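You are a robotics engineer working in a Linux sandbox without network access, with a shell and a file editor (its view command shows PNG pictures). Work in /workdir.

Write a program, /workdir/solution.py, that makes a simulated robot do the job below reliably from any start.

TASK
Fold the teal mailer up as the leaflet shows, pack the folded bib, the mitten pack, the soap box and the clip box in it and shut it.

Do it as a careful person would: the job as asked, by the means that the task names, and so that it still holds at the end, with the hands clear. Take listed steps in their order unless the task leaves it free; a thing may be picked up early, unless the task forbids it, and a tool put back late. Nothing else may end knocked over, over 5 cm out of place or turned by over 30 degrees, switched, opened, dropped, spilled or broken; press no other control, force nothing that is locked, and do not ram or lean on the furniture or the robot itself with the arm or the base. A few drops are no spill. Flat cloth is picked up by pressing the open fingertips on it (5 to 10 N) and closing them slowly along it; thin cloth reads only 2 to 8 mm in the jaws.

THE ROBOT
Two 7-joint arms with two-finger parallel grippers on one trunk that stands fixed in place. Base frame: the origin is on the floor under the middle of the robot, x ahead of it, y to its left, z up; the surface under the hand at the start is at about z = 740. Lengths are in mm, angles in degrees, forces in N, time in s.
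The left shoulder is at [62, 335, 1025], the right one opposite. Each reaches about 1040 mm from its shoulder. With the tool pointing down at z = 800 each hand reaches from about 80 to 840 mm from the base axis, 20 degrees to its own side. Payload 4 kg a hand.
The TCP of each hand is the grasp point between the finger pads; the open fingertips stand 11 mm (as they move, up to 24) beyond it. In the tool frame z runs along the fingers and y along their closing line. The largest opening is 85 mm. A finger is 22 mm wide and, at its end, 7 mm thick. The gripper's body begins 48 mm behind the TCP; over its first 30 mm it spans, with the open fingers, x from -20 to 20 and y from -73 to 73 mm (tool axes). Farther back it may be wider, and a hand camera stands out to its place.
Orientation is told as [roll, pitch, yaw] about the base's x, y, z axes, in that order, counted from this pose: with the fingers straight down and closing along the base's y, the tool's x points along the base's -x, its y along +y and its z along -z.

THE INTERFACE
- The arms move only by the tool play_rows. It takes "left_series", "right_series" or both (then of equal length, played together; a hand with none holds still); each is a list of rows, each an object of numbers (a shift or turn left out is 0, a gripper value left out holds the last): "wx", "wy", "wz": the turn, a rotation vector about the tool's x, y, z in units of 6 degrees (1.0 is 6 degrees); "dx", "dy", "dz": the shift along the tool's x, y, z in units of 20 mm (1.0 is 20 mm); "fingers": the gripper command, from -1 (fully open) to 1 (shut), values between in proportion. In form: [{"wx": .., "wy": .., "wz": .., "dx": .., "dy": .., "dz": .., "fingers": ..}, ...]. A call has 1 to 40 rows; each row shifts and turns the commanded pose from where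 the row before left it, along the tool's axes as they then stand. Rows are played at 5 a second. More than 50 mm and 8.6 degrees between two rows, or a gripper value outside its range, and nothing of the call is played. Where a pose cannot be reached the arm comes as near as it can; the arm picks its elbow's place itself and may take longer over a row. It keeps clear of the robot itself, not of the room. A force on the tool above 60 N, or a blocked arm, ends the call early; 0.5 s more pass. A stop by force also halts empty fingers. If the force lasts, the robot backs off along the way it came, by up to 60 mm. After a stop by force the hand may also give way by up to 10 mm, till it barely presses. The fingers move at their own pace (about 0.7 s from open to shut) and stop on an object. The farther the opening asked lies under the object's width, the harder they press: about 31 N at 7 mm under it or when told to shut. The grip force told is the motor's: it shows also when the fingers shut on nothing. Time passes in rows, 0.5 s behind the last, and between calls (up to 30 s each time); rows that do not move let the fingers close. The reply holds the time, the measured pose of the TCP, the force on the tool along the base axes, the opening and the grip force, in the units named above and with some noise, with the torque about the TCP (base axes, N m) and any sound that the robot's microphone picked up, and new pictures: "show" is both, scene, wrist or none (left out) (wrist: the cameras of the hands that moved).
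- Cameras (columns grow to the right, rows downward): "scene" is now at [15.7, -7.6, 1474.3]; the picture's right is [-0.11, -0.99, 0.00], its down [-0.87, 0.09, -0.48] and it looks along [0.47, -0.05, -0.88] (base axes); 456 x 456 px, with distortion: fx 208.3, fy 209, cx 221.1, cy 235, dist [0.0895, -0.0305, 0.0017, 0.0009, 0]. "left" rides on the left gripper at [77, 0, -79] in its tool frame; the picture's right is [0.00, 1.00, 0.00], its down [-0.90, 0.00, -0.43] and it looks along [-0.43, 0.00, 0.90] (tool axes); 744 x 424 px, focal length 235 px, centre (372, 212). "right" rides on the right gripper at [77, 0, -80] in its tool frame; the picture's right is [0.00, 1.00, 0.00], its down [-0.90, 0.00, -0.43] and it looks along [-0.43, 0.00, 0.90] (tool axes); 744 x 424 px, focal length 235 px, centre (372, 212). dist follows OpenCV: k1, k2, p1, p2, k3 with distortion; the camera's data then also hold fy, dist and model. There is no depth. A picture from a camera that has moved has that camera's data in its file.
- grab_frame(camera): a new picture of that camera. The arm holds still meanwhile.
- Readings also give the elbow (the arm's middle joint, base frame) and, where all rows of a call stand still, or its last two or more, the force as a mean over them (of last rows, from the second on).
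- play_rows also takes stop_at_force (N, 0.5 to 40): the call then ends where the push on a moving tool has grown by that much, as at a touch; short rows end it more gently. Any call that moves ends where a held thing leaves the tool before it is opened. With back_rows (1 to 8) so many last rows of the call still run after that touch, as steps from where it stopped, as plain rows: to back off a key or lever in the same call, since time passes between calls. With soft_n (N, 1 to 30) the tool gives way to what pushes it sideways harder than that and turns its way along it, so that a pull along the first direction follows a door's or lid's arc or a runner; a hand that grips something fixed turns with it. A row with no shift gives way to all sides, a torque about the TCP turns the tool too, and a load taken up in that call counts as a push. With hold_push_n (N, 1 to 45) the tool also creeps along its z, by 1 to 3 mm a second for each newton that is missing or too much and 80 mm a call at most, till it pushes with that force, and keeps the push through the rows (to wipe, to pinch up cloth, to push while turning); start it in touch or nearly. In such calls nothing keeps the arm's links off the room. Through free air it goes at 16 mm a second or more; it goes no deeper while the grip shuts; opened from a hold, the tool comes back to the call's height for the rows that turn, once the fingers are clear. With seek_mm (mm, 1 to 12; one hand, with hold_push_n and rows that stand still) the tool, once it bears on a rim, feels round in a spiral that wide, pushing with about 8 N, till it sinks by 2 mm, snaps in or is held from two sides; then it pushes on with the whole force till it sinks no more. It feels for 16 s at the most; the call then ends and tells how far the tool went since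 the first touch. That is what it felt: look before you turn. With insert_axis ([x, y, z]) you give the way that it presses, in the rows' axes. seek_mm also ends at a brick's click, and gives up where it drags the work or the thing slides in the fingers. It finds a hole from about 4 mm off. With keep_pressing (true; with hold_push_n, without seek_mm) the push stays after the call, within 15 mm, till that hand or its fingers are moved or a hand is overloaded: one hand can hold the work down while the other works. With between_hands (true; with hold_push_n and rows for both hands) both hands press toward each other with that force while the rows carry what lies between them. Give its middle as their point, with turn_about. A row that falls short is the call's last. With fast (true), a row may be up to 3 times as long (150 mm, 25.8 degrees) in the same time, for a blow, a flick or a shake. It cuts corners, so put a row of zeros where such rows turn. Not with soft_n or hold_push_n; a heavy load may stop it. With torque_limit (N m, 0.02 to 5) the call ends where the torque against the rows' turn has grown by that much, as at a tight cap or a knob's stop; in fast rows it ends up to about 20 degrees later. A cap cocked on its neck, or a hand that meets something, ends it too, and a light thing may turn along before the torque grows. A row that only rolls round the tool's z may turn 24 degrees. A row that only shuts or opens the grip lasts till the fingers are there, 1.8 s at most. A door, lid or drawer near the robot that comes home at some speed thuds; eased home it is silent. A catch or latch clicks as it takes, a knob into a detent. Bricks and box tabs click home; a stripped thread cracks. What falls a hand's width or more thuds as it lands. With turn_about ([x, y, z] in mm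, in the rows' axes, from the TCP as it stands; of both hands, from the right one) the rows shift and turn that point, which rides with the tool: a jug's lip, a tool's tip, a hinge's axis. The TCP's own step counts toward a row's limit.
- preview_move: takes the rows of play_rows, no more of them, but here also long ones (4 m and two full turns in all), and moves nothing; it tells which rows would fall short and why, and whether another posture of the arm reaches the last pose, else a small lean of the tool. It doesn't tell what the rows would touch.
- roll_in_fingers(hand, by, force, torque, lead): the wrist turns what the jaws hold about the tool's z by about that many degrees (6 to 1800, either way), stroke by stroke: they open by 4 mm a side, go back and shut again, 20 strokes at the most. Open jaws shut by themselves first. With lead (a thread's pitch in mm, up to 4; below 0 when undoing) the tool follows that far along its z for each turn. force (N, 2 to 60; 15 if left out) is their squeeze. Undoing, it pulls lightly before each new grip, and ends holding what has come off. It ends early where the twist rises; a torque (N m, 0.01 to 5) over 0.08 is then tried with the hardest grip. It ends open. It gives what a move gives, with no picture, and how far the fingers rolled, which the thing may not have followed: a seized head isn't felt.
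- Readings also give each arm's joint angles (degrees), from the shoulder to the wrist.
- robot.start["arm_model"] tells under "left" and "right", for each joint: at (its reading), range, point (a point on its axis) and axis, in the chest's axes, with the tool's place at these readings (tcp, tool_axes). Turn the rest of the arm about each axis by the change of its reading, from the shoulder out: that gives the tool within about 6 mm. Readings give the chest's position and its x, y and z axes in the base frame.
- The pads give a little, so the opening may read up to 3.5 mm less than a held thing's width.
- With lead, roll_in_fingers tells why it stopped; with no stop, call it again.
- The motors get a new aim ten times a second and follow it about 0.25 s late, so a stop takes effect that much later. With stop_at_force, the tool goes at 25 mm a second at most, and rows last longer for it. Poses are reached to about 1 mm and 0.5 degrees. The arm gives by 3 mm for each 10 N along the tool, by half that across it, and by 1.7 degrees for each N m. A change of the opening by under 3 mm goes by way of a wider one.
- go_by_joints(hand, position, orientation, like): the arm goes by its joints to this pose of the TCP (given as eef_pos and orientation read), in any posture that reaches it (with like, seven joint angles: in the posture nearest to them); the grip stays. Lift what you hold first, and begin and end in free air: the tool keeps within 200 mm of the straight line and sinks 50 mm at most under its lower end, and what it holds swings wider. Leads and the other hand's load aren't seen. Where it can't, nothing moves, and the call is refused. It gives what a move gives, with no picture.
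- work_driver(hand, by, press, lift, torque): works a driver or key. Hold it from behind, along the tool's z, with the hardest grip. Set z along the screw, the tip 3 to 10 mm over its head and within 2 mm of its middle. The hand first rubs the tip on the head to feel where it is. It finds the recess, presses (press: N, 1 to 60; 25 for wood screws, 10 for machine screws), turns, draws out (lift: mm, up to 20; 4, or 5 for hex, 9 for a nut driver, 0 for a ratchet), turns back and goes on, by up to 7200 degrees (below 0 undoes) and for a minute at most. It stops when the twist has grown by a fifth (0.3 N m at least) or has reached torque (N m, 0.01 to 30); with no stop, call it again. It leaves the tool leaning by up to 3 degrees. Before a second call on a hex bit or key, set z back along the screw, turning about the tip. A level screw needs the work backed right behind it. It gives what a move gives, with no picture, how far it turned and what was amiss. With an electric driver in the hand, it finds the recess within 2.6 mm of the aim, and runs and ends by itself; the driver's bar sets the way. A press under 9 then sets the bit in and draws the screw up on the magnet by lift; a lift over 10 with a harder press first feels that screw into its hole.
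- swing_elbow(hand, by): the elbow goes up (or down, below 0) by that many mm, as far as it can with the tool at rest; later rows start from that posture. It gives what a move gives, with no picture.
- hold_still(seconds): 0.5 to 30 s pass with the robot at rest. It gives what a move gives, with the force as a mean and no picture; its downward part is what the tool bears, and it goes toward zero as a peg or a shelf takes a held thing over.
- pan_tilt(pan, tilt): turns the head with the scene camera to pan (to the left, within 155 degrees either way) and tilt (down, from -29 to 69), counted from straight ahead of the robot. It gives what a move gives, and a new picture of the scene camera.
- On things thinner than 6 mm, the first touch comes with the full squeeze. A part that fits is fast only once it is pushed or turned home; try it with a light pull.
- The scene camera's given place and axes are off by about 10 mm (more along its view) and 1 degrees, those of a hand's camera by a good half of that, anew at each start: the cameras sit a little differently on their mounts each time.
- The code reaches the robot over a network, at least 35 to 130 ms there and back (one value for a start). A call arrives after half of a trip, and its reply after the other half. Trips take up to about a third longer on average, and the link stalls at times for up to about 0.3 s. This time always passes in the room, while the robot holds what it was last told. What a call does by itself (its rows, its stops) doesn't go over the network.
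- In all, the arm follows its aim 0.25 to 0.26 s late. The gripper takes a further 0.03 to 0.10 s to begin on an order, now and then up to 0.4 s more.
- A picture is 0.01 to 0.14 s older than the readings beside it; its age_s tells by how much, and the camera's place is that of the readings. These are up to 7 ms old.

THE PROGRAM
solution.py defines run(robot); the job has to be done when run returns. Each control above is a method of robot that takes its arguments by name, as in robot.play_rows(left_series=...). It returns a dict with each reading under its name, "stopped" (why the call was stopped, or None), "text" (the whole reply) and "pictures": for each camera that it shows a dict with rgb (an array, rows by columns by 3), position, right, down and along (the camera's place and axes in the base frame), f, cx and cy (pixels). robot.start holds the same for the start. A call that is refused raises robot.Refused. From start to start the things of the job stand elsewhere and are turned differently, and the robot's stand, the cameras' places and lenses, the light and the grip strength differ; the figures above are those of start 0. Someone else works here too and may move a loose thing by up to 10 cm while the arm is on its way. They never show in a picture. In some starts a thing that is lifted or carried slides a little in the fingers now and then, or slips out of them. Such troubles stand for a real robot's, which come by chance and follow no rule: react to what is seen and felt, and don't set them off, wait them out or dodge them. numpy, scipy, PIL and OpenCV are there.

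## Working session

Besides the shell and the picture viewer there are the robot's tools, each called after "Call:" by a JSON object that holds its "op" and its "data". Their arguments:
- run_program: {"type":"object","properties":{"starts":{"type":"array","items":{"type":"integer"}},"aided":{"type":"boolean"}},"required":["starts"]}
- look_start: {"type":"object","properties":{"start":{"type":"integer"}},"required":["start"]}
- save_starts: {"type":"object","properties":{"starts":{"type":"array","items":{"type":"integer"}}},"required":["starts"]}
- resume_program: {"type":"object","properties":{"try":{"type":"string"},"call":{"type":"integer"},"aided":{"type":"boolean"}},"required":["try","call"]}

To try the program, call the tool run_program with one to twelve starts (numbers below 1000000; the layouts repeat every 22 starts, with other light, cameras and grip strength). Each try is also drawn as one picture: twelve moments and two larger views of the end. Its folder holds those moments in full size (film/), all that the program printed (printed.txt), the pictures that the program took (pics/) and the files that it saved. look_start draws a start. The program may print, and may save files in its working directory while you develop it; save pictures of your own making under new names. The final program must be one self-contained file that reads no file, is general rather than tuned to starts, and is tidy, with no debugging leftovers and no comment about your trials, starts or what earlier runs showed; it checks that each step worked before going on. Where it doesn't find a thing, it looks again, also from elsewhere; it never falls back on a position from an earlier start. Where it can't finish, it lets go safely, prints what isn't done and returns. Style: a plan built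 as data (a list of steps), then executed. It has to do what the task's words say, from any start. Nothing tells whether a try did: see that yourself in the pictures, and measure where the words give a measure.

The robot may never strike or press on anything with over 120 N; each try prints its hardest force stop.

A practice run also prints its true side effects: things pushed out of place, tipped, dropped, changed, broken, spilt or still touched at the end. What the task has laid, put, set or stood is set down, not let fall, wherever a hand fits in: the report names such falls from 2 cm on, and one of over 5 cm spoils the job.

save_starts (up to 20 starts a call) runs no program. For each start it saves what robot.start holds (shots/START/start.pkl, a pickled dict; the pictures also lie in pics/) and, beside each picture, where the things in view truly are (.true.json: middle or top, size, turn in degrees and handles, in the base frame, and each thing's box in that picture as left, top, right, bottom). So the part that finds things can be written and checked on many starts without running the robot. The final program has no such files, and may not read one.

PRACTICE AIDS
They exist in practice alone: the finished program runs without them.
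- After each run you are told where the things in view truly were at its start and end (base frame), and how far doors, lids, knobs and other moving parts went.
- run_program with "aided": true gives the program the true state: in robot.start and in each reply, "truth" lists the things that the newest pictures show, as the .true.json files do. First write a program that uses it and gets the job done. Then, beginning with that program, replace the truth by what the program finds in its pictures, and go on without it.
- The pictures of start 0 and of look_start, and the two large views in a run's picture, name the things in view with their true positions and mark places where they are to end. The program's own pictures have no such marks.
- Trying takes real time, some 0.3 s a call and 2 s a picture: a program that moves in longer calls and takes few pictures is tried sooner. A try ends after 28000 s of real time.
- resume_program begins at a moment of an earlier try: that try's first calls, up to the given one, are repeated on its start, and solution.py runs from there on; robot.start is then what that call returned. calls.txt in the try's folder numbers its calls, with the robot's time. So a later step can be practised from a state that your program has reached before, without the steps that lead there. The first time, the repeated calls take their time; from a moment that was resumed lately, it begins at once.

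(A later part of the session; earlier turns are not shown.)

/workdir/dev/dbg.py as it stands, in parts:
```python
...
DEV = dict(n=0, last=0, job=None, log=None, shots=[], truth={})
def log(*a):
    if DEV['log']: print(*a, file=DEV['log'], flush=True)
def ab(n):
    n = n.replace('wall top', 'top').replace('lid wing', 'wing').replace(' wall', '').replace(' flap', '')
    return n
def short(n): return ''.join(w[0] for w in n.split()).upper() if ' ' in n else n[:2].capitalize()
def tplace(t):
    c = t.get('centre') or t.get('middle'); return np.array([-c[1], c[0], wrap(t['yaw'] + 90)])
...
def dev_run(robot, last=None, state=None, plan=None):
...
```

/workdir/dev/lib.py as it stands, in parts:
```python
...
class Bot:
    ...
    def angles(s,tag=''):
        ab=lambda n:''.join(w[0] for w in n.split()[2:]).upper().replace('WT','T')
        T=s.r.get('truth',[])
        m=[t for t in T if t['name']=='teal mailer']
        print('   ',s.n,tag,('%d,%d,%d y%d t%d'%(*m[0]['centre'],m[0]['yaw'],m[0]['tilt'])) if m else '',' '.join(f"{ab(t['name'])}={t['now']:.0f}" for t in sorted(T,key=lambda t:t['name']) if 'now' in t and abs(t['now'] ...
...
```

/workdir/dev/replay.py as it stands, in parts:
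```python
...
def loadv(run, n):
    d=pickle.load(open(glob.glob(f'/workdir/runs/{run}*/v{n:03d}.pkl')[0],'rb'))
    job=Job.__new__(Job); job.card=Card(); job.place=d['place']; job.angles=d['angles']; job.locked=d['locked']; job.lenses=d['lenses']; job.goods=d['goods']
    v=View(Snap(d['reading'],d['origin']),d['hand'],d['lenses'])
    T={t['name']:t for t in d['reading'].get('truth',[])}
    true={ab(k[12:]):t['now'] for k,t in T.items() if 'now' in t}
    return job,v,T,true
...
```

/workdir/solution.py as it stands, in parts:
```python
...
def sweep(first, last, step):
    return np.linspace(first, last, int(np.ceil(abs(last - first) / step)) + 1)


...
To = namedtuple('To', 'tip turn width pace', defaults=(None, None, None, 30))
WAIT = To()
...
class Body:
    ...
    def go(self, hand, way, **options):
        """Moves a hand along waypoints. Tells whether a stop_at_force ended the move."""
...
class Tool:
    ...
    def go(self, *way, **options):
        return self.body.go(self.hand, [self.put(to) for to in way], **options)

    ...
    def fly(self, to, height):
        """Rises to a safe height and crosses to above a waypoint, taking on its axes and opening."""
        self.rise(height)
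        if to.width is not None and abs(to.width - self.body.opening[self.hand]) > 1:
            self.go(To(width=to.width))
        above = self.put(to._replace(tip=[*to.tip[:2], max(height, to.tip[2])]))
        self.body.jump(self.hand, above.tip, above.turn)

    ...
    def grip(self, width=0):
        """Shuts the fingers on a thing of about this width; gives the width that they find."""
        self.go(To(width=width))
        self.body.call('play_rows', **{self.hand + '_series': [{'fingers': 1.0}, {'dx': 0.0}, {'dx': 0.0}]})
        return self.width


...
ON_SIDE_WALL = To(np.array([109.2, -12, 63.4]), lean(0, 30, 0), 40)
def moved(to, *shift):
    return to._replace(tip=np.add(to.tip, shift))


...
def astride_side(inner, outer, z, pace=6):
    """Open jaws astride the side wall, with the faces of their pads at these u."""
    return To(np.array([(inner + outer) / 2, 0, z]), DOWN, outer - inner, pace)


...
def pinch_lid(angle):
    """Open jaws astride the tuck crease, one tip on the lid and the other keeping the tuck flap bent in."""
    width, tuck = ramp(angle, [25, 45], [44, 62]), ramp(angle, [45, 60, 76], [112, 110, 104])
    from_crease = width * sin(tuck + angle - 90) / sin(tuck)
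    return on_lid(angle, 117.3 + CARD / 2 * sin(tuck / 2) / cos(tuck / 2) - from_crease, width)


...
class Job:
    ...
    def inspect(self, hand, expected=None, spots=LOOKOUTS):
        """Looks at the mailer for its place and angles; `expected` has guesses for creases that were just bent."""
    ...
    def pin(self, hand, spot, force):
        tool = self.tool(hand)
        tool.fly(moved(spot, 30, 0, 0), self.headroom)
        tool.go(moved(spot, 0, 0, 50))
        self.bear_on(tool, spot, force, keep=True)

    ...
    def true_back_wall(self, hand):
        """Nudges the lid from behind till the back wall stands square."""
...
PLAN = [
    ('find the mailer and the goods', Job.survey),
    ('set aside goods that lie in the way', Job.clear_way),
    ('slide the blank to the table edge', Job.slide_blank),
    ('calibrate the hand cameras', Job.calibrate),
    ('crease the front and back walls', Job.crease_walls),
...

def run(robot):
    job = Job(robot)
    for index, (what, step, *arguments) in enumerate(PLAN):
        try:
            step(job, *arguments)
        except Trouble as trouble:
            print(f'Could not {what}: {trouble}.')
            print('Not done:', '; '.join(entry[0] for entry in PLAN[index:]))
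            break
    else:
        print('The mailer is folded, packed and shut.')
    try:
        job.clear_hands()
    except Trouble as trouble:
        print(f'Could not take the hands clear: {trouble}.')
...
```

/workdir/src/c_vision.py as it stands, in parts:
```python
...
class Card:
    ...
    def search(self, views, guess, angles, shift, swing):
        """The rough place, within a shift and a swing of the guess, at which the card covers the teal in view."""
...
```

```bash
cd /workdir; awk '/^STEP 29/{p=1} p' runs/058_start16/log.txt | cut -c1-150 | sed -n 6,50p; sed -n '/^STEP 13/,/^STEP 19/p' runs/058_start13/log.txt | cut -c1-190
```

```text
466 1586s play l tip[109.7 -11.7  61.7] F[0.8 0.1 0.9] w39.8 j7 -94 oF[-0.4 -0.7  0.6] stopped in row 11 (left hand): the force on the tool changed by
467 1588s play l tip[108.6 -11.3  61.2] F[ 0.7 -2.7 20.5] w40.9 j7 -93 oF[ 0.  -0.2  0.4] 
468 1588s go_b r tip[170.3  36.4 289.9] F[-0.1 -0.3 -0.4] w84.6 j7 147 oF[ 1.4 -2.1 20.5] 
   469 FIT True sup 0.90/389 [  6.3 517.6  -1.4] err[-1.7  0.6 -0.4] t0 Li=2/-0 Tu=62/63 RW=94 LW=96/95 (5.9s)
470 1592s play r tip[171.9  36.7 290.8] F[0.3 0.5 0.5] w56.6 j7 147 oF[ 1.1 -2.8 19.5] 
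471 1598s go_b r tip[ 54.4  47.9 289.2] F[-0.4  0.2  0.1] w56.6 j7 46 oF[ 2.7 -1.6 18.4] 
472 1600s play r tip[ 36.   47.8 221.4] F[-0.6  0.2  0.2] w56.6 j7 43 oF[ 1.2 -2.8 19.1] 
473 1607s play r tip[ 37.8   2.6 122.6] F[1.2 3.3 1.8] w64.0 j7 30 oF[ 1.  -3.6 18.4] stopped in row 34 (right hand): the force on the tool changed by
474 1610s play r tip[ 37.4   0.1 152.5] F[ 0.   0.  -0.4] w85.2 j7 33 oF[ 2.1 -4.5 19.4] 
475 1612s play r tip[ 36.4  -2.6 199.5] F[0.7 0.4 0.1] w85.2 j7 35 oF[ 1.2 -3.1 19. ] 
476 1613s play l tip[107.4 -12.9  60.4] F[0.4 0.1 1.9] w40.1 j7 -93 oF[-0.4  0.6 -0.3] stopped in row 2 (left hand): the held thing left the tool; the
477 1615s play l tip[168.5 -14.6 149.5] F[-1.1  0.  -0.3] w40.1 j7 -90 oF[ 0.4 -0.2  1.5] 
478 1616s play r tip[ 36.2  -0.5 289.3] F[ 0.4 -0.4 -0.1] w85.2 j7 38 oF[ 0.3 -0.5  0.1] 
479 1621s go_b r tip[129.8 109.5 288.8] F[ 0.2 -0.4 -0.6] w85.2 j7 -29 oF[ 0.1 -0.3  0.1] 
   480 FIT True sup 0.89/267 [  9.7 508.2  -4. ] err[-2.3 -2.8  1. ] t0 Li=11/8 Tu=65/63 RW=93/95 LW=98/95 (2.8s)
481 1626s play l tip[170.7 -14.5 288. ] F[ 0.9 -0.3 -0.5] w40.1 j7 -96 oF[-0.1  0.9  0.3] 
482 1628s go_b l tip[139.1 -12.2 288.8] F[-0.3 -0.3 -0.2] w40.1 j7 -85 oF[-0.1 -0.1 -0.2] 
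483 1630s play l tip[109.1 -14.  115.5] F[0.6 0.2 1.1] w40.1 j7 -72 oF[0.1 0.5 0.1] 
484 1631s play l tip[109.3 -12.   77.1] F[ 1.3  0.6 -0.4] w40.1 j7 -69 oF[-0.5 -0.3 -0.3] 
485 1634s play l tip[109.2 -12.7  60.8] F[ 0.1 -0.2  0.8] w40.1 j7 -67 oF[-0.1 -0.4  0. ] stopped in row 12 (left hand): the force on the tool changed
486 1636s play l tip[107.9 -12.   60.4] F[ 1.2 -2.5 19.8] w40.8 j7 -66 oF[ 0.4 -0.5  0.3] 
487 1646s go_b r tip[169.9  36.4 290.3] F[0.2 0.7 0.6] w85.2 j7 144 oF[ 2.2 -2.  19.2] 
   488 FIT True sup 0.83/327 [  9.7 511.1  -4.5] err[-2.3  0.1  0.5] t0 Li=11/8 Tu=60/63 RW=94 LW=98/95 (2.7s)
489 1649s play r tip[170.   34.9 290.1] F[ 0.7  0.5 -0.3] w56.3 j7 144 oF[ 1.  -2.3 20.5] 
490 1655s go_b r tip[ 54.7  32.1 289. ] F[ 0.4  0.1 -0.1] w56.3 j7 52 oF[ 1.4 -1.3 20.3] 
491 1656s play r tip[ 34.9  32.2 213.9] F[0.7 0.5 1.1] w56.3 j7 49 oF[ 1.2 -1.1 21.3] 
492 1665s play r tip[ 36.5 -39.9  80.2] F[-0.4  3.6  3.5] w85.1 j7 41 oF[ 2.6 -1.5 18.4] 
493 1666s play r tip[ 36.6 -42.7  71.5] F[0.4 2.  3.7] w85.1 j7 40 oF[ 2.6 -2.2 19.9] 
494 1668s play r tip[ 36.6 -41.6  61.5] F[0.5 2.2 8.4] w85.3 j7 40 oF[ 2.6 -1.9 18.5] 
495 1671s play r tip[ 37.3 -40.4  91.5] F[-0.2 -0.3 -0.3] w84.7 j7 42 oF[ 3.8 -2.1 18.6] 
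496 1672s play r tip[ 37.7 -39.  198. ] F[-0.3  0.3 -1.4] w84.7 j7 44 oF[ 2.9 -2.3 20. ] 
497 1674s play l tip[170.4 -16.4 138.4] F[ 0.3 -0.3  0.7] w39.8 j7 -68 oF[-0.2 -0.  -0.7] 
498 1676s play r tip[ 35.9 -36.8 286.7] F[-0.1  0.5 -0.9] w84.7 j7 45 oF[-0.2  0.2 -0.1] 
499 1680s go_b r tip[130.  109.3 289.2] F[-0.2  0.6  0.3] w84.7 j7 -32 oF[-0.6  0.6 -0.7] 
   500 FIT True sup 0.87/204 [ 12.4 507.7  -4.9] err[-0.6 -1.3  0.1] t0 Fr=90/85 Li=91/91 Tu=60/88 RW=94 LW=98/95 (3.4s)
501 1685s play l tip[172.5 -14.7 137.8] F[-1.   0.9 -1. ] w39.8 j7 -68 oF[-0.5 -0.5  0.4] 
502 1686s play r tip[126.3 113.2 289.2] F[-0.3  1.9  0.3] w84.7 j7 -32 oF[0.4 0.1 1. ] 
503 1687s play l tip[172.4 -13.3 199.8] F[ 0.7  0.7 -0.8] w39.8 j7 -74 oF[ 0.1 -0.8 -0.5] 
504 1688s play l tip[173.4 -12.6 289.2] F[ 0.2 -0.   0.2] w39.8 j7 -81 oF[ 0.7 -0.7 -0.1] 
505 1698s go_b l tip[309.6  -0.2 290.4] F[0.7 1.  0.1] w39.8 j7 85 oF[-0.2  0.1  0.7] 
506 1704s go_b r tip[309.7   0.  290.1] F[-0.1  0.2  0. ] w84.7 j7 69 oF[-0.  -0.1 -0.1] 
STEP 13 raise the left side wall call 211 real 1174s
213 832s play l tip[171.   35.5 290.7] F[ 0.6  0.7 -0.1] w0.0 j7 148 oF[-0.6  1.   1.2] 
214 835s go_b l tip[264.6 -40.2 281.2] F[-0.8  0.   0.3] w0.0 j7 116 oF[0.4 0.  0.4] 
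215 838s play r tip[ 74.4 -34.2  84.8] F[-1.1 -0.2  0.5] w3.1 j7 -127 oF[-0.1  0.   0.8] 
216 842s play l tip[208.9 -38.2  37.7] F[ 1.   0.2 -0.3] w0.0 j7 131 oF[ 1.9 -0.9  2.4] 
217 845s play r tip[ 74.8 -60.6  36.5] F[0.9 0.4 2.5] w3.2 j7 -144 oF[ 1.1 -0.7 -0.1] 
218 852s play l tip[250.2 -29.3 151. ] F[ 0.1 -0.  -0.4] w0.0 j7 119 oF[ 0.3 -0.1  2.5] 
219 854s play l tip[248.1 -30.  282.7] F[-0.3 -0.2  0.6] w0.0 j7 109 oF[0.8 0.2 2.7] 
220 856s play l tip[249.4 -29.7 282.4] F[-0.5 -0.5  0.2] w85.2 j7 109 oF[-0.4  0.6  2.7] 
221 859s go_b l tip[169.7  36.7 290.3] F[-0.3  0.3 -0.1] w85.2 j7 148 oF[-0.2 -0.6  2.5] 
   222 FIT True sup 0.96/520 [  6.  516.9  -1. ] err[-0.   0.9  0. ] t0 Fr=90/90 Ba=79/79 RFE=90/89 RBE=92/89 RO=42/41 LFE=91/89 LBE=87 LO=43 (6.1s)
STEP 14 roll the left side wall in call 221 real 1235s
223 866s play l tip[169.9  35.6 289.9] F[-0.1  0.4 -0.9] w0.0 j7 148 oF[-0.6 -0.8  2.8] 
224 870s go_b l tip[199.7 144.7 284.5] F[-0.3 -0.2  0.2] w0.0 j7 81 oF[0.4 0.2 2.9] 
225 876s play l tip[228.8 104.6 235.3] F[-0.9  0.3  0. ] w0.0 j7 87 oF[-0.1 -1.1  1.6] 
226 877s play l tip[226.7 103.4 284.2] F[0.4 0.1 0.6] w0.0 j7 85 oF[-0.4 -0.1  2.4] 
227 879s play l tip[228.  104.3 284.4] F[-0.5 -0.4  0. ] w85.3 j7 85 oF[ 1.1 -1.1  2.1] 
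228 883s go_b l tip[169.8  37.1 289.9] F[-0.  -1.3  0.5] w85.3 j7 148 oF[-0.3 -0.1  1.9] 
   229 FIT True sup 0.96/480 [  4.8 517.5  -0.6] err[-1.2  1.5  0.4] t0 Fr=90/90 Ba=93/92 RFE=90/89 RBE=91/89 RO=36/41 LFE=92/89 LBE=90 LO=42 (5.6s)
230 888s play l tip[168.4  37.4 290.4] F[-0.3 -0.7 -0.4] w49.8 j7 148 oF[-0.6 -0.4  2.7] 
231 889s go_b l tip[255.2  -0.4 289.3] F[ 0.1 -0.3  0.9] w49.8 j7 156 oF[ 0.6 -0.5  2.7] 
232 898s play l tip[86.4 -0.2 24.8] F[ 1.2 -2.9 12.1] w42.7 j7 129 oF[-0.7  0.2  0.8] 
233 900s play l tip[87.  -0.1 21.5] F[-4.5 -1.2 10.3] w41.5 j7 129 oF[-0.1  1.3  0.4] 
234 903s play l tip[98.5 -1.5 12.6] F[-0.7  0.7  0.8] w10.0 j7 129 oF[-0.6 -0.6  1.2] stopped in row 13 (left hand): the held thing left the tool; the commanded pose is now the measured one
235 904s play l tip[99.7 -0.1 13.7] F[-3.1 -1.1 -0.2] w9.0 j7 129 oF[-2.1  0.7 -0.2] 
236 910s play l tip[99.7 -0.1 13.7] F[-2.4 -0.8  0. ] w9.0 j7 129 oF[-3.3  2.   1.7] 
237 911s play l tip[99.7 -0.1 13.7] F[-2.7 -1.7  0.6] w9.0 j7 129 oF[-3.1  0.8  0.4] 
238 915s play l tip[99.4  0.7 85.7] F[0.  1.  0.7] w0.0 j7 132 oF[-0.5  1.1  2. ] 
239 916s play l tip[99.3  0.1 74.3] F[0.1 0.6 0. ] w0.0 j7 131 oF[-0.5  0.1  0.5] 
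240 919s play l tip[95.8  0.1 67.6] F[-0.1 -0.5  2.8] w0.0 j7 131 oF[0.3 0.5 0.2] stopped in row 12 (left hand): the force on the tool changed by as much as was asked; the commanded pose now
241 920s play l tip[100.2   1.5  72.8] F[-0.8  0.5 -0.4] w0.0 j7 132 oF[ 0.7 -0.8  1.4] 
242 923s play l tip[94.5  1.1 66. ] F[-2.5 -6.4 28.7] w0.0 j7 131 oF[-1.1  0.8 -0.1] 
243 924s play l tip[ 93.    1.1 129.8] F[-0.8  0.6  0. ] w0.0 j7 133 oF[-0.   0.1  0.8] 
244 926s play l tip[ 92.9   1.9 287.2] F[-0.4 -0.4 -0.4] w0.0 j7 138 oF[0.1 0.3 0.9] 
245 928s play l tip[ 92.6   1.8 288.2] F[-0.1 -0.3  0.1] w85.1 j7 138 oF[ 0.7 -0.6  1.3] 
246 929s go_b l tip[170.2  36.4 290.3] F[ 0.1 -0.2 -0.3] w85.1 j7 147 oF[-0.3 -1.1  0.4] 
   247 FIT True sup 0.73/342 [  5.2 517.4  -1.2] err[-0.8  0.4 -0.2] t0 Ba=90/84 Li=-7/0 RFE=90/89 RBE=91/89 RO=44/40 (2.3s)
STEP 15 pass the front wall to the left hand call 246 real 1345s
248 932s play l tip[171.2  35.  290.7] F[-0.1 -0.1 -0.4] w34.6 j7 147 oF[ 0.1 -0.1 -0.1] 
249 948s go_b l tip[ 74.7 -60.2 289.1] F[0.  0.4 0. ] w34.6 j7 -132 oF[-0.1 -0.8  0.7] 
250 950s play l tip[ 74.7 -60.7  38.5] F[-0.  -0.1 -0.9] w34.6 j7 -142 oF[-0.6  0.2  0. ] 
251 952s play l tip[ 73.9 -61.1  38.8] F[ 1.1 -0.4  0.5] w2.7 j7 -142 oF[0.7 1.2 0.3] 
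252 952s play l tip[ 73.9 -61.1  38.8] F[-0.9 -1.5  0. ] w2.7 j7 -142 oF[0.6 1.6 0.8] 
253 954s play l tip[ 73.9 -61.1  38.8] F[ 1.3 -1.  -0.2] w2.7 j7 -142 oF[0.6 1.7 0.8] 
254 955s play r tip[ 74.1 -61.   35.8] F[ 0.  -0.2  1. ] w36.1 j7 -144 oF[-1.2 -0.3  1.1] 
255 957s play r tip[ 73.4 -60.9 128.3] F[-0.5  0.5  0.1] w36.1 j7 -140 oF[-0.  -0.3  1.2] 
256 959s play r tip[ 71.4 -59.6 286. ] F[-0.4  0.6 -0.6] w36.1 j7 -135 oF[-0.5 -0.5  0.5] 
257 960s play r tip[ 72.8 -59.6 286.4] F[0.4 0.5 0.4] w84.9 j7 -135 oF[ 0.4 -0.1  1.7] 
258 974s go_b r tip[169.8  36.7 290. ] F[ 0.3  1.  -0.2] w84.9 j7 146 oF[-0.7 -0.6  1.3] 
   259 FIT True sup 0.86/429 [  6.2 519.6  -1.9] err[ 0.2  2.6 -0.9] t0 Ba=90/85 Li=-6/0 RFE=91/89 RBE=91 RO=41 LBE=90/86 LO=90/48 LT=90/33 LI=90/71 (3.6s)
STEP 16 roll the right side wall in call 258 real 1413s
260 978s play r tip[168.6  36.3 290.5] F[ 0.5 -0.2 -0.4] w50.0 j7 146 oF[-0.1 -0.3  0.8] 
261 980s go_b r tip[255.1  -0.  289. ] F[ 0.5 -0.5  0.1] w50.0 j7 156 oF[ 0.6 -0.1  0.6] 
262 988s play r tip[89.4 -0.9 17.8] F[-1.6  0.7  0.8] w36.9 j7 127 oF[-1.4  0.6 -0.3] 
263 990s play r tip[92.7  0.4 14.5] F[-1.5 -0.1  1.5] w29.0 j7 128 oF[-1.2  0.2  0.3] 
264 994s play r tip[101.2  -0.1  12.2] F[-0.8 -0.6 -1.2] w10.0 j7 128 oF[-1.6 -0.1  0.2] stopped in row 13 (right hand): the held thing left the tool; the commanded pose is now the measured 
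265 995s play r tip[100.4  -0.1  13.1] F[ 1.9  1.  -0.3] w10.3 j7 128 oF[ 1.  -0.5  0.8] 
266 996s play r tip[100.4  -0.   12.7] F[2.3 0.6 0.7] w9.8 j7 128 oF[ 2.5 -1.9  1.1] heard: click, click
267 997s play r tip[100.4  -0.1  12.7] F[1.9 1.3 0.2] w8.9 j7 128 oF[2.5 0.1 0.4] 
268 1001s play r tip[100.6  -0.5  85.2] F[-0.1 -0.2 -0.2] w0.0 j7 131 oF[0.2 0.6 1.1] 
269 1002s play r tip[99.8 -0.4 74.4] F[ 0.1 -0.4 -0.4] w0.0 j7 131 oF[-0.  -0.3  0.4] 
270 1005s play r tip[100.1  -0.4  65.7] F[ 1.6 -0.2  2.7] w0.0 j7 130 oF[ 1.2 -0.6 -0.7] stopped in row 12 (right hand): the force on the tool changed by as much as was asked; the commanded 
271 1006s play r tip[100.5   0.4 128.1] F[-0.5  0.8 -0.5] w0.0 j7 133 oF[ 0.2  0.2 -0.1] 
272 1008s play r tip[100.1   0.7 289.6] F[-0.3  1.2  0. ] w0.0 j7 138 oF[ 0.2 -1.1  0.5] 
273 1010s play r tip[ 99.6   1.4 288.6] F[-0.7  0.7  0.3] w85.4 j7 137 oF[-0.5 -0.4  0.5] 
274 1011s go_b r tip[169.7  37.2 290.6] F[0.4 0.4 0.8] w85.4 j7 146 oF[ 0.1 -0.5  0.3] 
   275 FIT True sup 0.86/277 [  5.9 519.4  -2.1] err[-1.1  1.4 -1.1] t0 Li=-5/0 LBE=90/86 LO=90/48 LT=90/33 LI=90/70 (1.9s)
STEP 17 let go of the front wall call 274 real 1471s
276 1015s play l tip[ 73.4 -63.5  38.8] F[0.1 0.6 0.2] w36.0 j7 -142 oF[-0.2 -0.2 -0.6] 
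277 1016s play l tip[ 71.3 -64.5 129.6] F[ 0.   1.3 -0.1] w36.0 j7 -138 oF[-0.5 -0.7 -0.5] 
278 1018s play l tip[ 71.1 -67.1 289.2] F[-0.8 -0.3 -0.9] w36.0 j7 -133 oF[-0.8  0.2  0.9] 
279 1019s play l tip[ 69.5 -66.9 289.3] F[0.2 0.3 0.8] w85.0 j7 -133 oF[-0.2 -0.5  0.7] 
280 1034s go_b l tip[169.8  36.7 289.7] F[-0.7  0.4  1. ] w85.0 j7 149 oF[ 1.4 -0.2 -0.2] 
   281 FIT True sup 0.83/349 [  5.6 518.6  -1.3] err[-1.4  0.6 -0.3] t0 Li=-5/0 LBE=90/86 LT=90/33 LI=90/70 (2.2s)
STEP 18 pack the folded bib call 280 real 1490s
282 1041s go_b r tip[310.3  -0.1 290.9] F[ 0.7  0.3 -0.1] w85.4 j7 70 oF[-0.7 -0.8 -0.7] 
283 1050s go_b l tip[269.8 -30.1 288.5] F[-1.1  0.1 -0.7] w85.0 j7 -15 oF[-0.1 -0.7  0.5] 
284 1053s play l tip[327.7   8.6  84.7] F[-0.6 -0.2  0.5] w85.0 j7 -11 oF[ 0.6 -0.3 -0.5] 
   285 GOOD folded bib [-326.7  514.1   88.6] 0.63 err[0.3 3.1 0.6]
286 1054s play l tip[332.5  -6.6  36.2] F[-0.7 -0.2  0.2] w62.2 j7 -12 oF[0.2 0.2 0.4] 
287 1056s play l tip[333.  -12.1   7.5] F[ 0.4 -0.3 -0.7] w62.2 j7 -13 oF[-0.3 -0.   0.4] 
288 1057s play l tip[332.7 -11.9   7.1] F[ 0.9 -0.6 -0.6] w44.0 j7 -12 oF[0.  0.  0.6] 
289 1059s play l tip[332.7 -12.    7.1] F[ 0.6  0.3 -0.3] w44.0 j7 -12 oF[-0.4  0.1 -0.7] 
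290 1060s play l tip[333.7  -3.9  52.1] F[ 0.9 -0.  -0.3] w44.0 j7 -11 oF[ 0.2 -1.   0.4] 
291 1062s play l tip[271.2 -30.2  52.4] F[0.9 0.2 0.2] w44.0 j7 -18 oF[-0.4 -0.1 -0.2] 
292 1068s play l tip[271.6 -30.1 100.9] F[ 0.3 -0.6  0.3] w44.0 j7 120 oF[ 0.  -0.1 -0.3] 
   293 FIT False sup 0.53/209 [  5.6 518.6  -1.3] err[-1.4  0.6 -0.3] t0 Li=-5/0 LBE=90/86 LO=90/48 LT=90/33 LI=90/70 (2.0s)
   293 FIT False sup 0.53/209 [  5.6 518.6  -1.3] err[-1.4  0.6 -0.3] t0 Li=-5/0 LBE=90/86 LO=90/48 LT=90/33 LI=90/70 (1.5s)
TROUBLE the mailer is not to be made out
```

```bash
cd /workdir; for d in runs/057_* runs/058_*; do for st in 14 16; do n=$st; case $d in *057*) n=$(grep -E "^STEP.*roll the $([ $st = 14 ] && echo left || echo right)" $d/log.txt | cut -d' ' -f2);; esac; [ -z "$n" ] && continue; python - "$d" "$n" <<'P'
import sys,re
d,n=sys.argv[1],int(sys.argv[2]); L=open(d+'/log.txt').read()
i=L.find(f'STEP {n} roll'); 
if i<0: sys.exit()
j=L.find('STEP',i+5); pre=re.findall(r'FIT.*',L[:i])[-1]; S=L[i:j].split('\n')
fits=[l for l in S if 'FIT' in l]
if len(fits)>1: pre=fits[-2]
k=[a for a,l in enumerate(S) if re.search(r'go_b . tip\[25[45]',l)]
if not k: sys.exit()
o=[]
for l in S[k[0]+1:]:
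    m=re.search(r'tip\[(.*?)\] F\[(.*?)\] w([\d.]+)',l)
    if not m: continue
    t=m[1].split(); f=m[2].split()
    if float(t[2])>100: break
    if 70<float(t[2]): continue
    o.append(f"{float(t[0]):.0f},{float(t[2]):.0f} F{float(f[2]):.0f} w{m[3]}"+('*'*l.count('click')))
side='L' if 'left' in S[0] else 'R'
print(d[5:].replace('_start','/'),side,' '.join(re.findall(rf'(?:Ba|{side}FE|{side}BE)=\S+',pre)),'|',' | '.join(o))
P
done; done | cut -c1-220
```

```text
057/0 L Ba=88/88 LFE=90/89 LBE=86 | 88,19 F1 w37.0 | 93,14 F2 w29.0 | 100,12 F-1 w10.9 | 101,12 F-1 w9.3 | 101,12 F-1 w9.3 | 100,66 F2 w0.1**
057/0 R Ba=90/86 RFE=92/90 RBE=90 | 87,20 F2 w39.6 | 92,16 F1 w28.5 | 100,14 F-2 w11.9 | 101,13 F-2 w9.7 | 101,13 F-3 w9.7 | 99,66 F3 w0.1**
057/10 L Ba=89/88 LFE=93/91 LBE=88 | 88,18 F0 w34.9 | 92,15 F0 w28.6 | 100,12 F0 w11.8 | 100,12 F-0 w9.2 | 101,12 F0 w9.2 | 100,66 F1 w0.2**
057/10 R RFE=92/90 RBE=87 | 89,19 F2 w37.8 | 92,16 F2 w28.7 | 99,12 F3 w11.7 | 100,13 F-0 w9.3 | 100,13 F-0 w9.3 | 99,66 F2 w0.0**
057/11 L Ba=93/92 LFE=94/92 LBE=90 | 87,20 F3 w36.9 | 92,15 F1 w29.2 | 100,11 F-2 w9.3 | 100,12 F-3 w9.3 | 100,12 F-2 w9.3 | 99,65 F1 w0.0**
057/11 R RFE=94/91 RBE=90 | 88,19 F2 w36.8 | 92,15 F0 w29.3 | 101,12 F-2 w9.1 | 100,12 F-1 w9.1 | 100,12 F0 w9.1 | 100,66 F2 w0.0**
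057/4 L Ba=91/90 LFE=94/91 LBE=90 | 87,20 F3 w36.0 | 92,16 F1 w28.9 | 99,14 F-1 w10.6 | 100,13 F-2 w9.6 | 100,14 F-2 w9.6 | 99,66 F4 w0.0**
057/4 R RFE=92/90 RBE=92 | 88,19 F2 w36.3 | 91,15 F1 w28.9 | 100,12 F-2 w10.4 | 100,12 F-1 w9.2 | 100,12 F-1 w9.2 | 100,66 F2 w0.0**
057/5 L Ba=87/87 LFE=93/91 LBE=87 | 88,19 F2 w34.6 | 92,15 F0 w28.9 | 101,12 F-2 w9.1 | 101,12 F-1 w9.1 | 101,12 F-1 w9.1 | 100,66 F2 w0.1**
057/5 R Ba=90/85 RFE=90/90 RBE=94 | 89,19 F2 w37.0 | 93,15 F2 w29.5 | 101,12 F2 w9.2 | 101,12 F2 w9.2 | 101,12 F2 w9.2 | 101,66 F3 w0.0**
057/6 L Ba=90/89 LFE=94/92 LBE=88 | 88,19 F1 w36.8 | 92,16 F2 w29.1 | 100,13 F-1 w11.3 | 100,12 F-1 w9.3 | 100,12 F-2 w9.3 | 99,66 F3 w0.0
057/6 R RFE=91/89 RBE=93 | 86,20 F1 w37.6 | 90,16 F1 w28.8 | 100,13 F-0 w12.3 | 100,13 F-1 w9.7 | 100,13 F-1 w9.7 | 99,66 F2 w0.0**
058/0 L Ba=92/91 LFE=92/90 LBE=88 | 87,18 F-0 w37.3 | 91,15 F1 w29.3 | 100,13 F-2 w10.8 | 100,12 F-2 w9.2 | 100,12 F-1 w9.2 | 99,65 F2 w0.0**
058/0 R RFE=94/91 RBE=92 | 88,18 F0 w36.9 | 91,15 F-0 w29.0 | 100,14 F0 w9.9** | 100,14 F-0 w9.9 | 100,14 F-0 w9.6 | 100,14 F0 w9.6 | 99,65 F3 w0.1
058/12 L Ba=91/90 LFE=93/91 LBE=88 | 88,19 F1 w37.0 | 92,16 F2 w29.4 | 100,13 F1 w13.2 | 100,13 F1 w9.1 | 100,13 F0 w9.1 | 99,66 F3 w0.0**
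058/12 R RFE=93/90 RBE=92 | 88,19 F2 w36.8 | 92,15 F1 w28.8 | 100,13 F1 w13.0 | 101,13 F-0 w9.4 | 101,13 F-0 w9.4 | 100,66 F2 w0.0**
058/13 L Ba=93/92 LFE=92/89 LBE=90 | 86,25 F12 w42.7 | 87,22 F10 w41.5 | 98,13 F1 w10.0 | 100,14 F-0 w9.0 | 100,14 F0 w9.0 | 100,14 F1 w9.0 | 96,68 F3 w0.0 | 94,66 F29 w0.0
058/13 R Ba=90/85 RFE=91/89 RBE=91 | 89,18 F1 w36.9 | 93,14 F2 w29.0 | 101,12 F-1 w10.0 | 100,13 F-0 w10.3 | 100,13 F1 w9.8** | 100,13 F0 w8.9 | 100,66 F3 w0.0
058/14 L Ba=93/92 LFE=91/90 LBE=89 | 88,20 F2 w34.6 | 92,16 F2 w29.1 | 101,14 F1 w10.9 | 101,13 F-0 w9.2 | 101,13 F1 w9.2 | 100,66 F2 w0.0**
058/14 R RFE=92/89 RBE=91 | 88,20 F1 w36.7 | 92,15 F1 w29.0 | 99,13 F-2 w11.7 | 100,13 F-2 w9.4 | 100,13 F-1 w9.4 | 99,66 F4 w0.1**
058/15 L Ba=90/90 LFE=93/91 LBE=89 | 88,20 F3 w37.0 | 92,16 F2 w28.2 | 100,13 F0 w9.6 | 100,13 F2 w9.3 | 100,13 F3 w9.3 | 100,66 F2 w0.2**
058/15 R RFE=93/90 RBE=94 | 88,19 F-0 w37.5 | 92,16 F2 w28.6 | 100,14 F-2 w10.6 | 100,13 F0 w9.0 | 100,13 F-1 w9.0 | 100,66 F2 w0.0**
058/16 L Ba=91/90 LFE=92/89 LBE=89 | 88,20 F1 w36.8 | 92,16 F2 w29.0 | 100,14 F-2 w9.7 | 100,13 F-0 w9.1 | 100,13 F1 w9.1 | 100,66 F3 w0.0**
058/16 R RFE=92/90 RBE=91 | 88,19 F0 w36.8 | 92,16 F0 w28.9 | 100,13 F-1 w11.0 | 101,13 F-1 w9.5 | 101,13 F-1 w9.5 | 100,65 F2 w0.1**
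058/17 L Ba=88/87 LFE=92/90 LBE=90 | 87,20 F3 w35.5 | 91,17 F1 w28.8 | 91,16 F1 w28.8 | 100,14 F-0 w10.2** | 100,14 F0 w10.2 | 100,14 F-0 w9.6 | 100,14 F-1 w9.5 | 100,65 F3 w0.0
058/17 R RFE=92/90 RBE=91 | 88,20 F2 w36.6 | 92,16 F1 w28.7 | 100,14 F0 w11.7 | 100,14 F0 w9.4 | 100,14 F-1 w9.4 | 99,66 F2 w0.0**
058/19 L Ba=89/89 LFE=92/89 LBE=87 | 88,20 F2 w36.9 | 91,17 F3 w28.7 | 100,14 F2 w11.3 | 100,14 F-0 w9.2 | 100,14 F-1 w9.2 | 99,66 F2 w0.0**
058/19 R RFE=93/90 RBE=92 | 88,19 F2 w36.7 | 92,15 F1 w29.0 | 101,12 F-0 w9.0 | 101,12 F-0 w9.0 | 100,13 F-2 w9.0 | 100,13 F-2 w9.0 | 99,66 F3 w0.0
058/2 L Ba=90/89 LFE=92/90 LBE=87 | 86,21 F0 w37.5 | 90,17 F1 w28.5 | 99,13 F-1 w12.1 | 100,13 F-2 w9.3 | 100,13 F-2 w9.3 | 99,66 F2 w0.0**
058/2 R RFE=93/90 RBE=92 | 88,18 F1 w37.1 | 92,15 F1 w29.2 | 99,12 F0 w12.0 | 100,12 F0 w9.5 | 100,12 F-0 w9.2 | 99,66 F2 w0.0**
058/20 L Ba=92/92 LFE=91/89 LBE=89 | 87,21 F2 w36.6 | 92,16 F0 w29.5 | 92,16 F0 w30.1 | 101,13 F1 w9.0 | 101,13 F0 w9.0 | 101,13 F0 w9.0 | 98,65 F4 w0.0**
058/20 R RFE=93/90 RBE=92 | 88,19 F0 w36.5 | 92,16 F2 w28.8 | 100,12 F0 w10.8 | 100,12 F0 w9.2 | 100,12 F0 w9.2 | 100,66 F2 w0.0**
058/8 L Ba=93/92 LFE=92/90 LBE=90 | 87,20 F1 w36.8 | 91,16 F1 w29.2 | 100,15 F0 w10.3** | 100,14 F0 w10.3 | 100,14 F1 w8.9 | 100,14 F1 w8.9 | 99,66 F3 w0.0
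058/8 R RFE=92/90 RBE=92 | 88,20 F2 w37.0 | 92,16 F-1 w28.6 | 100,14 F0 w11.5 | 100,13 F-1 w9.1 | 100,13 F-0 w9.1 | 100,66 F3 w0.0**
058/9 L Ba=88/88 LFE=93/91 LBE=87 | 89,18 F2 w36.3 | 93,15 F2 w28.8 | 101,12 F-2 w11.7 | 101,13 F-2 w9.5 | 101,13 F-2 w9.5 | 99,66 F2 w0.0**
058/9 R RFE=92/90 RBE=93 | 87,19 F2 w37.1 | 91,15 F1 w29.0 | 100,13 F-2 w11.1 | 100,12 F-2 w9.8 | 100,12 F-2 w9.4 | 100,66 F2 w0.0**
```

```bash
cd /workdir; cat dev/mk.sh; cat >> dev/dbg.py <<'P'
def peek(job, text='', cam='scene', keys=None):
    r = job.body.robot.grab_frame(camera=cam); DEV['n'] += 1
    T = {ab(t['name'][12:]): t['now'] for t in r.get('truth', []) if 'now' in t and t['name'].startswith('teal')}
    P = [tplace(t) for t in r.get('truth', []) if t['name'] == 'teal mailer']
    log(f"   {DEV['n']} PEEK {text}", ' '.join(f'{short(n)}={a}' for n, a in T.items() if not keys or any(k in n for k in keys)), P[0] if P else '')
P
cat > dev/exp2.py <<'P'
"""python dev/exp2.py FILE RUN:STEP:FUNC ... : one solution that picks its experiment by the start's time"""
import sys,glob,base64,zlib,re,subprocess
code=open(sys.argv[1]).read(); table={}
for a in sys.argv[2:]:
    run,step,fn=a.split(':'); d=sorted(glob.glob(f'/workdir/runs/{run}*'))[0]; L=open(d+'/log.txt').read()
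    call=int(re.search(rf'^STEP {step} .* call (\d+)',L,re.M)[1])
    t=float(re.search(rf'^{call} (\d+)s',L,re.M)[1]) if re.search(rf'^{call} (\d+)s',L,re.M) else float(re.findall(r'^\d+ (\d+)s',L[:L.index(f'STEP {step} ')],re.M)[-1])
    table[t]=(int(step),fn,base64.b64encode(zlib.compress(open(f'{d}/s{int(step):02d}.pkl','rb').read())))
    print(d,call,t)
code+=f'''
def run(robot):
    import base64,zlib
    table={table!r}
    step,fn,state=table[min(table,key=lambda t:abs(t-robot.start['time_s']))]
    open('in.pkl','wb').write(zlib.decompress(base64.b64decode(state)))
    dev_run(robot,None,'in.pkl',PLAN[:step]+[('test',globals()[fn])] if fn else PLAN[:])
'''
subprocess.run('/workdir/dev/mk.sh',input=code.encode(),cwd='/workdir')
import runpy; runpy.run_path('/workdir/solution.py')
P
cat > /tmp/e1.py <<'P'
def lid(self):
    K=('lid','tuck','front wall','front','back')
    self.pin('left', ON_SIDE_WALL, 20)
    self.inspect('right', {'tuck': 62})
    tool, first = self.tool('right'), min(self.angles['lid'], 76)
    above = moved(pinch_lid(first), 0, 11, 57)._replace(width=56, pace=30)
    tool.fly(moved(above, 20, 0, 48), self.headroom)
    tool.go(above)
    tool.go(moved(above, 0, -3, -52)._replace(pace=5), *map(pinch_lid, sweep(first, 25, 4.5)), stop_at_force=20)
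    peek(self,'25')
    for a,b in ((25,45),(45,52),(52,58),(58,62),(62,66),(66,76)):
        tool.go(*map(pinch_lid, sweep(a,b,4.5)[1:]), stop_at_force=20); peek(self,str(b))

def roll(self):
    hand='left'; K=('left','back','front')
    self.true_back_wall(hand)
    tool = self.tool(hand)
    tool.fly(astride_side(230, 280, 150), self.headroom)
    tool.go(astride_side(230, 280, 75, 30), astride_side(170, 220, 75, 30), astride_side(130, 180, 100, 30))
    for to in (astride_side(90, 140, 105), astride_side(65, 115, 90), astride_side(58, 108, 70),
            astride_side(58, 108, 50), *map(roll_down, (40, 50, 60, 70))):
        tool.go(to); peek(self,str(to.tip),'scene',K); peek(self,'','left',K)
    tool.go(astride_side(79, 107, 9, 3), WAIT, WAIT, WAIT, astride_side(83, 106, 10, 3), WAIT,
                    astride_side(95, 105, 14, 3), WAIT, WAIT)
    tool.grip(); peek(self,'grip','scene',K); peek(self,'','left',K)
    tool.go(To(width=30), WAIT, WAIT); peek(self,'open','scene',K); peek(self,'','left',K)
P
python dev/exp2.py /tmp/e1.py 058_start2:29:lid 058_start13:14:roll
```

```text
#!/bin/bash
# final: dev/mk.sh </dev/null ; dev: stdin is appended after dev/dbg.py
cd /workdir; cat src/*.py dev/dbg.py - > solution.py
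/workdir/runs/058_start2 444 1457.0
/workdir/runs/058_start13 221 859.0
```

Call:
{"op": "resume_program", "data": {"try": "058_start2", "call": 444, "aided": true}}

```text
start 2: the program ran to its end; ended at 1513 s after 28 calls; force stops 0; side effects: gift mailer lid is still touched; gift mailer flap is still touched; picture: runs/059_start2/film.png
truly, at the start (base frame, mm): teal mailer middle [525.0, 111.0, 741.0], turned -96.0 degrees; folded bib middle [780.0, 312.0, 748.0], turned 17.0 degrees; teal mailer inside top [529.0, 111.0, 743.0], turned -96.0 degrees; mitten pack middle [753.0, 444.0, 748.0], turned 39.0 degrees; soap box middle [781.0, -232.0, 749.0], turned 75.0 degrees; clip box middle [684.0, -184.0, 748.0], turned -49.0 degrees; teal mailer right inner wall middle [505.0, -92.0, 741.0], turned to 0.0 degrees (shut 90.0, open 0.0); teal mailer right wall top middle [508.0, -58.0, 741.0], turned to 0.0 degrees (shut 90.0, open 0.0); teal mailer right outer wall middle [512.0, -23.0, 741.0], turned to -0.0 degrees (shut 90.0, open 0.0); teal mailer left inner wall middle [545.0, 314.0, 741.0], turned to 0.0 degrees (shut 90.0, open 0.0); teal mailer right back ear middle [603.0, -24.0, 741.0], turned to 0.0 degrees (shut 90.0, open 0.0); teal mailer left wall top middle [542.0, 280.0, 741.0], turned to 0.0 degrees (shut 90.0, open 0.0); teal mailer left outer wall middle [538.0, 246.0, 741.0], turned to -0.0 degrees (shut 90.0, open 0.0); teal mailer right front ear middle [422.0, -6.0, 741.0], turned to -0.0 degrees (shut 90.0, open 0.0); teal mailer left front ear middle [447.0, 246.0, 741.0], turned to -0.0 degrees (shut 90.0, open 0.0); teal mailer left back ear middle [628.0, 229.0, 741.0], turned to 0.0 degrees (shut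 90.0, open 0.0)
truly, at the end (base frame, mm): teal mailer middle [495.0, -10.0, 742.0], turned -91.0 degrees; folded bib middle [510.0, 51.0, 752.0], turned -3.0 degrees; teal mailer inside top [499.0, -10.0, 743.0], turned -91.0 degrees; mitten pack middle [504.0, -70.0, 752.0], turned -1.0 degrees; soap box middle [529.0, -7.0, 752.0], turned 90.0 degrees; clip box middle [480.0, -6.0, 752.0], turned -91.0 degrees; teal mailer left wall top middle [496.0, 91.0, 804.0], turned to 91.8 degrees (shut 90.0, open 0.0); teal mailer left outer wall middle [496.0, 94.0, 773.0], turned to 89.6 degrees (shut 90.0, open 0.0); teal mailer left inner wall middle [496.0, 87.0, 773.0], turned to 87.6 degrees (shut 90.0, open 0.0); teal mailer lid middle [523.0, -10.0, 855.0], turned to 30.2 degrees (shut 90.0, open 0.0); teal mailer left back ear middle [529.0, 90.0, 771.0], turned to 89.5 degrees (shut 90.0, open 0.0); teal mailer tuck flap middle [480.0, -9.0, 880.0], turned to 121.8 degrees (shut 90.0, open 0.0); teal mailer left front ear middle [462.0, 91.0, 772.0], turned to 89.5 degrees (shut 90.0, open 0.0); teal mailer left lid wing middle [504.0, 82.0, 843.0], turned to 90.9 degrees (shut 90.0, open 0.0); teal mailer right lid wing middle [502.0, -100.0, 843.0], turned to 95.3 degrees (shut 90.0, open 0.0); teal mailer right wall top middle [493.0, -110.0, 804.0], turned to 91.4 degrees (shut 90.0, open 0.0)
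truly, parts that move: teal mailer right inner wall turns from 90 (shut) to 0 (open) degrees: 0 at the start, 0 to 109.8 on the way, 87.8 at the end; teal mailer right wall top turns from 90 (shut) to 0 (open) degrees: 0 at the start, -0.1 to 99 on the way, 91.4 at the end; teal mailer right outer wall turns from 90 (shut) to 0 (open) degrees: -0 at the start, -0 to 90.3 on the way, 89.6 at the end; teal mailer left inner wall turns from 90 (shut) to 0 (open) degrees: 0 at the start, 0 to 99 on the way, 87.6 at the end; teal mailer right back ear turns from 90 (shut) to 0 (open) degrees: 0 at the start, -28 to 151.6 on the way, 89.5 at the end; teal mailer left wall top turns from 90 (shut) to 0 (open) degrees: 0 at the start, -0.5 to 99.2 on the way, 91.8 at the end; teal mailer left outer wall turns from 90 (shut) to 0 (open) degrees: -0 at the start, -0.7 to 90.4 on the way, 89.6 at the end; teal mailer right front ear turns from 90 (shut) to 0 (open) degrees: -0 at the start, -0 to 151 on the way, 89.5 at the end
done 56s
```

Call:
{"op": "resume_program", "data": {"try": "058_start13", "call": 221, "aided": true}}

```text
start 13: the program ran to its end; ended at 909 s after 43 calls; force stops 0; side effects: gift mailer front is still touched; picture: runs/060_start13/film.png
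truly, at the start (base frame, mm): teal mailer middle [498.0, -16.0, 741.0], turned -69.0 degrees; folded bib middle [511.0, 327.0, 748.0], turned 178.0 degrees; teal mailer inside top [502.0, -14.0, 743.0], turned -69.0 degrees; mitten pack middle [690.0, 302.0, 748.0], turned -34.0 degrees; soap box middle [555.0, -378.0, 749.0], turned -69.0 degrees; clip box middle [734.0, -165.0, 748.0], turned -105.0 degrees; teal mailer left inner wall middle [425.0, 175.0, 741.0], turned to 0.0 degrees (shut 90.0, open 0.0); teal mailer left wall top middle [437.0, 143.0, 741.0], turned to 0.0 degrees (shut 90.0, open 0.0); teal mailer left back ear middle [537.0, 135.0, 741.0], turned to 0.0 degrees (shut 90.0, open 0.0); teal mailer left outer wall middle [450.0, 110.0, 741.0], turned to -0.0 degrees (shut 90.0, open 0.0); teal mailer left lid wing middle [628.0, 158.0, 741.0], turned to 0.0 degrees (shut 90.0, open 0.0); teal mailer right front ear middle [459.0, -167.0, 741.0], turned to -0.0 degrees (shut 90.0, open 0.0); teal mailer front wall middle [413.0, -49.0, 741.0], turned to 0.0 degrees (shut 90.0, open 0.0); teal mailer left front ear middle [368.0, 70.0, 741.0], turned to -0.0 degrees (shut 90.0, open 0.0); teal mailer right outer wall middle [547.0, -142.0, 741.0], turned to -0.0 degrees (shut 90.0, open 0.0); teal mailer right wall top middle [559.0, -174.0, 741.0], turned to 0.0 degrees (shut 90.0, open 0.0)
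truly, at the end (base frame, mm): teal mailer middle [516.0, -4.0, 743.0], turned -91.0 degrees; folded bib middle [511.0, 327.0, 748.0], turned 178.0 degrees; teal mailer inside top [520.0, -4.0, 745.0], turned -91.0 degrees; mitten pack middle [690.0, 302.0, 748.0], turned -34.0 degrees; soap box middle [555.0, -378.0, 749.0], turned -69.0 degrees; clip box middle [462.0, -340.0, 748.0], turned 0.0 degrees; teal mailer left outer wall middle [519.0, 99.0, 775.0], turned to 89.6 degrees (shut 90.0, open 0.0); teal mailer left inner wall middle [519.0, 92.0, 776.0], turned to 97.6 degrees (shut 90.0, open 0.0); teal mailer left wall top middle [519.0, 96.0, 807.0], turned to 81.7 degrees (shut 90.0, open 0.0); teal mailer left front ear middle [484.0, 97.0, 775.0], turned to 89.5 degrees (shut 90.0, open 0.0); teal mailer right front ear middle [481.0, -104.0, 775.0], turned to 88.1 degrees (shut 90.0, open 0.0); teal mailer front wall middle [455.0, -3.0, 776.0], turned to 88.3 degrees (shut 90.0, open 0.0); teal mailer right outer wall middle [514.0, -131.0, 764.0], turned to 40.6 degrees (shut 90.0, open 0.0); teal mailer right wall top middle [515.0, -158.0, 787.0], turned to 1.2 degrees (shut 90.0, open 0.0); teal mailer right back ear middle [550.0, -106.0, 774.0], turned to 87.4 degrees (shut 90.0, open 0.0); teal mailer back wall middle [579.0, -5.0, 773.0], turned to 87.2 degrees (shut 90.0, open 0.0)
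truly, parts that move: teal mailer left inner wall turns from 90 (shut) to 0 (open) degrees: 0 at the start, 0 to 98.8 on the way, 97.6 at the end; teal mailer left wall top turns from 90 (shut) to 0 (open) degrees: 0 at the start, -0.5 to 99.6 on the way, 81.7 at the end; teal mailer left back ear turns from 90 (shut) to 0 (open) degrees: 0 at the start, -39.8 to 146.2 on the way, 89.5 at the end; teal mailer left outer wall turns from 90 (shut) to 0 (open) degrees: -0 at the start, -0.5 to 90.4 on the way, 89.6 at the end; teal mailer left lid wing turns from 90 (shut) to 0 (open) degrees: 0 at the start, 0 to 0.2 on the way, 0.1 at the end; teal mailer right front ear turns from 90 (shut) to 0 (open) degrees: -0 at the start, -0 to 148.9 on the way, 88.1 at the end; teal mailer front wall turns from 90 (shut) to 0 (open) degrees: 0 at the start, 0 to 89.5 on the way, 88.3 at the end; teal mailer left front ear turns from 90 (shut) to 0 (open) degrees: -0 at the start, -0 to 149.7 on the way, 89.5 at the end
done 89s
```

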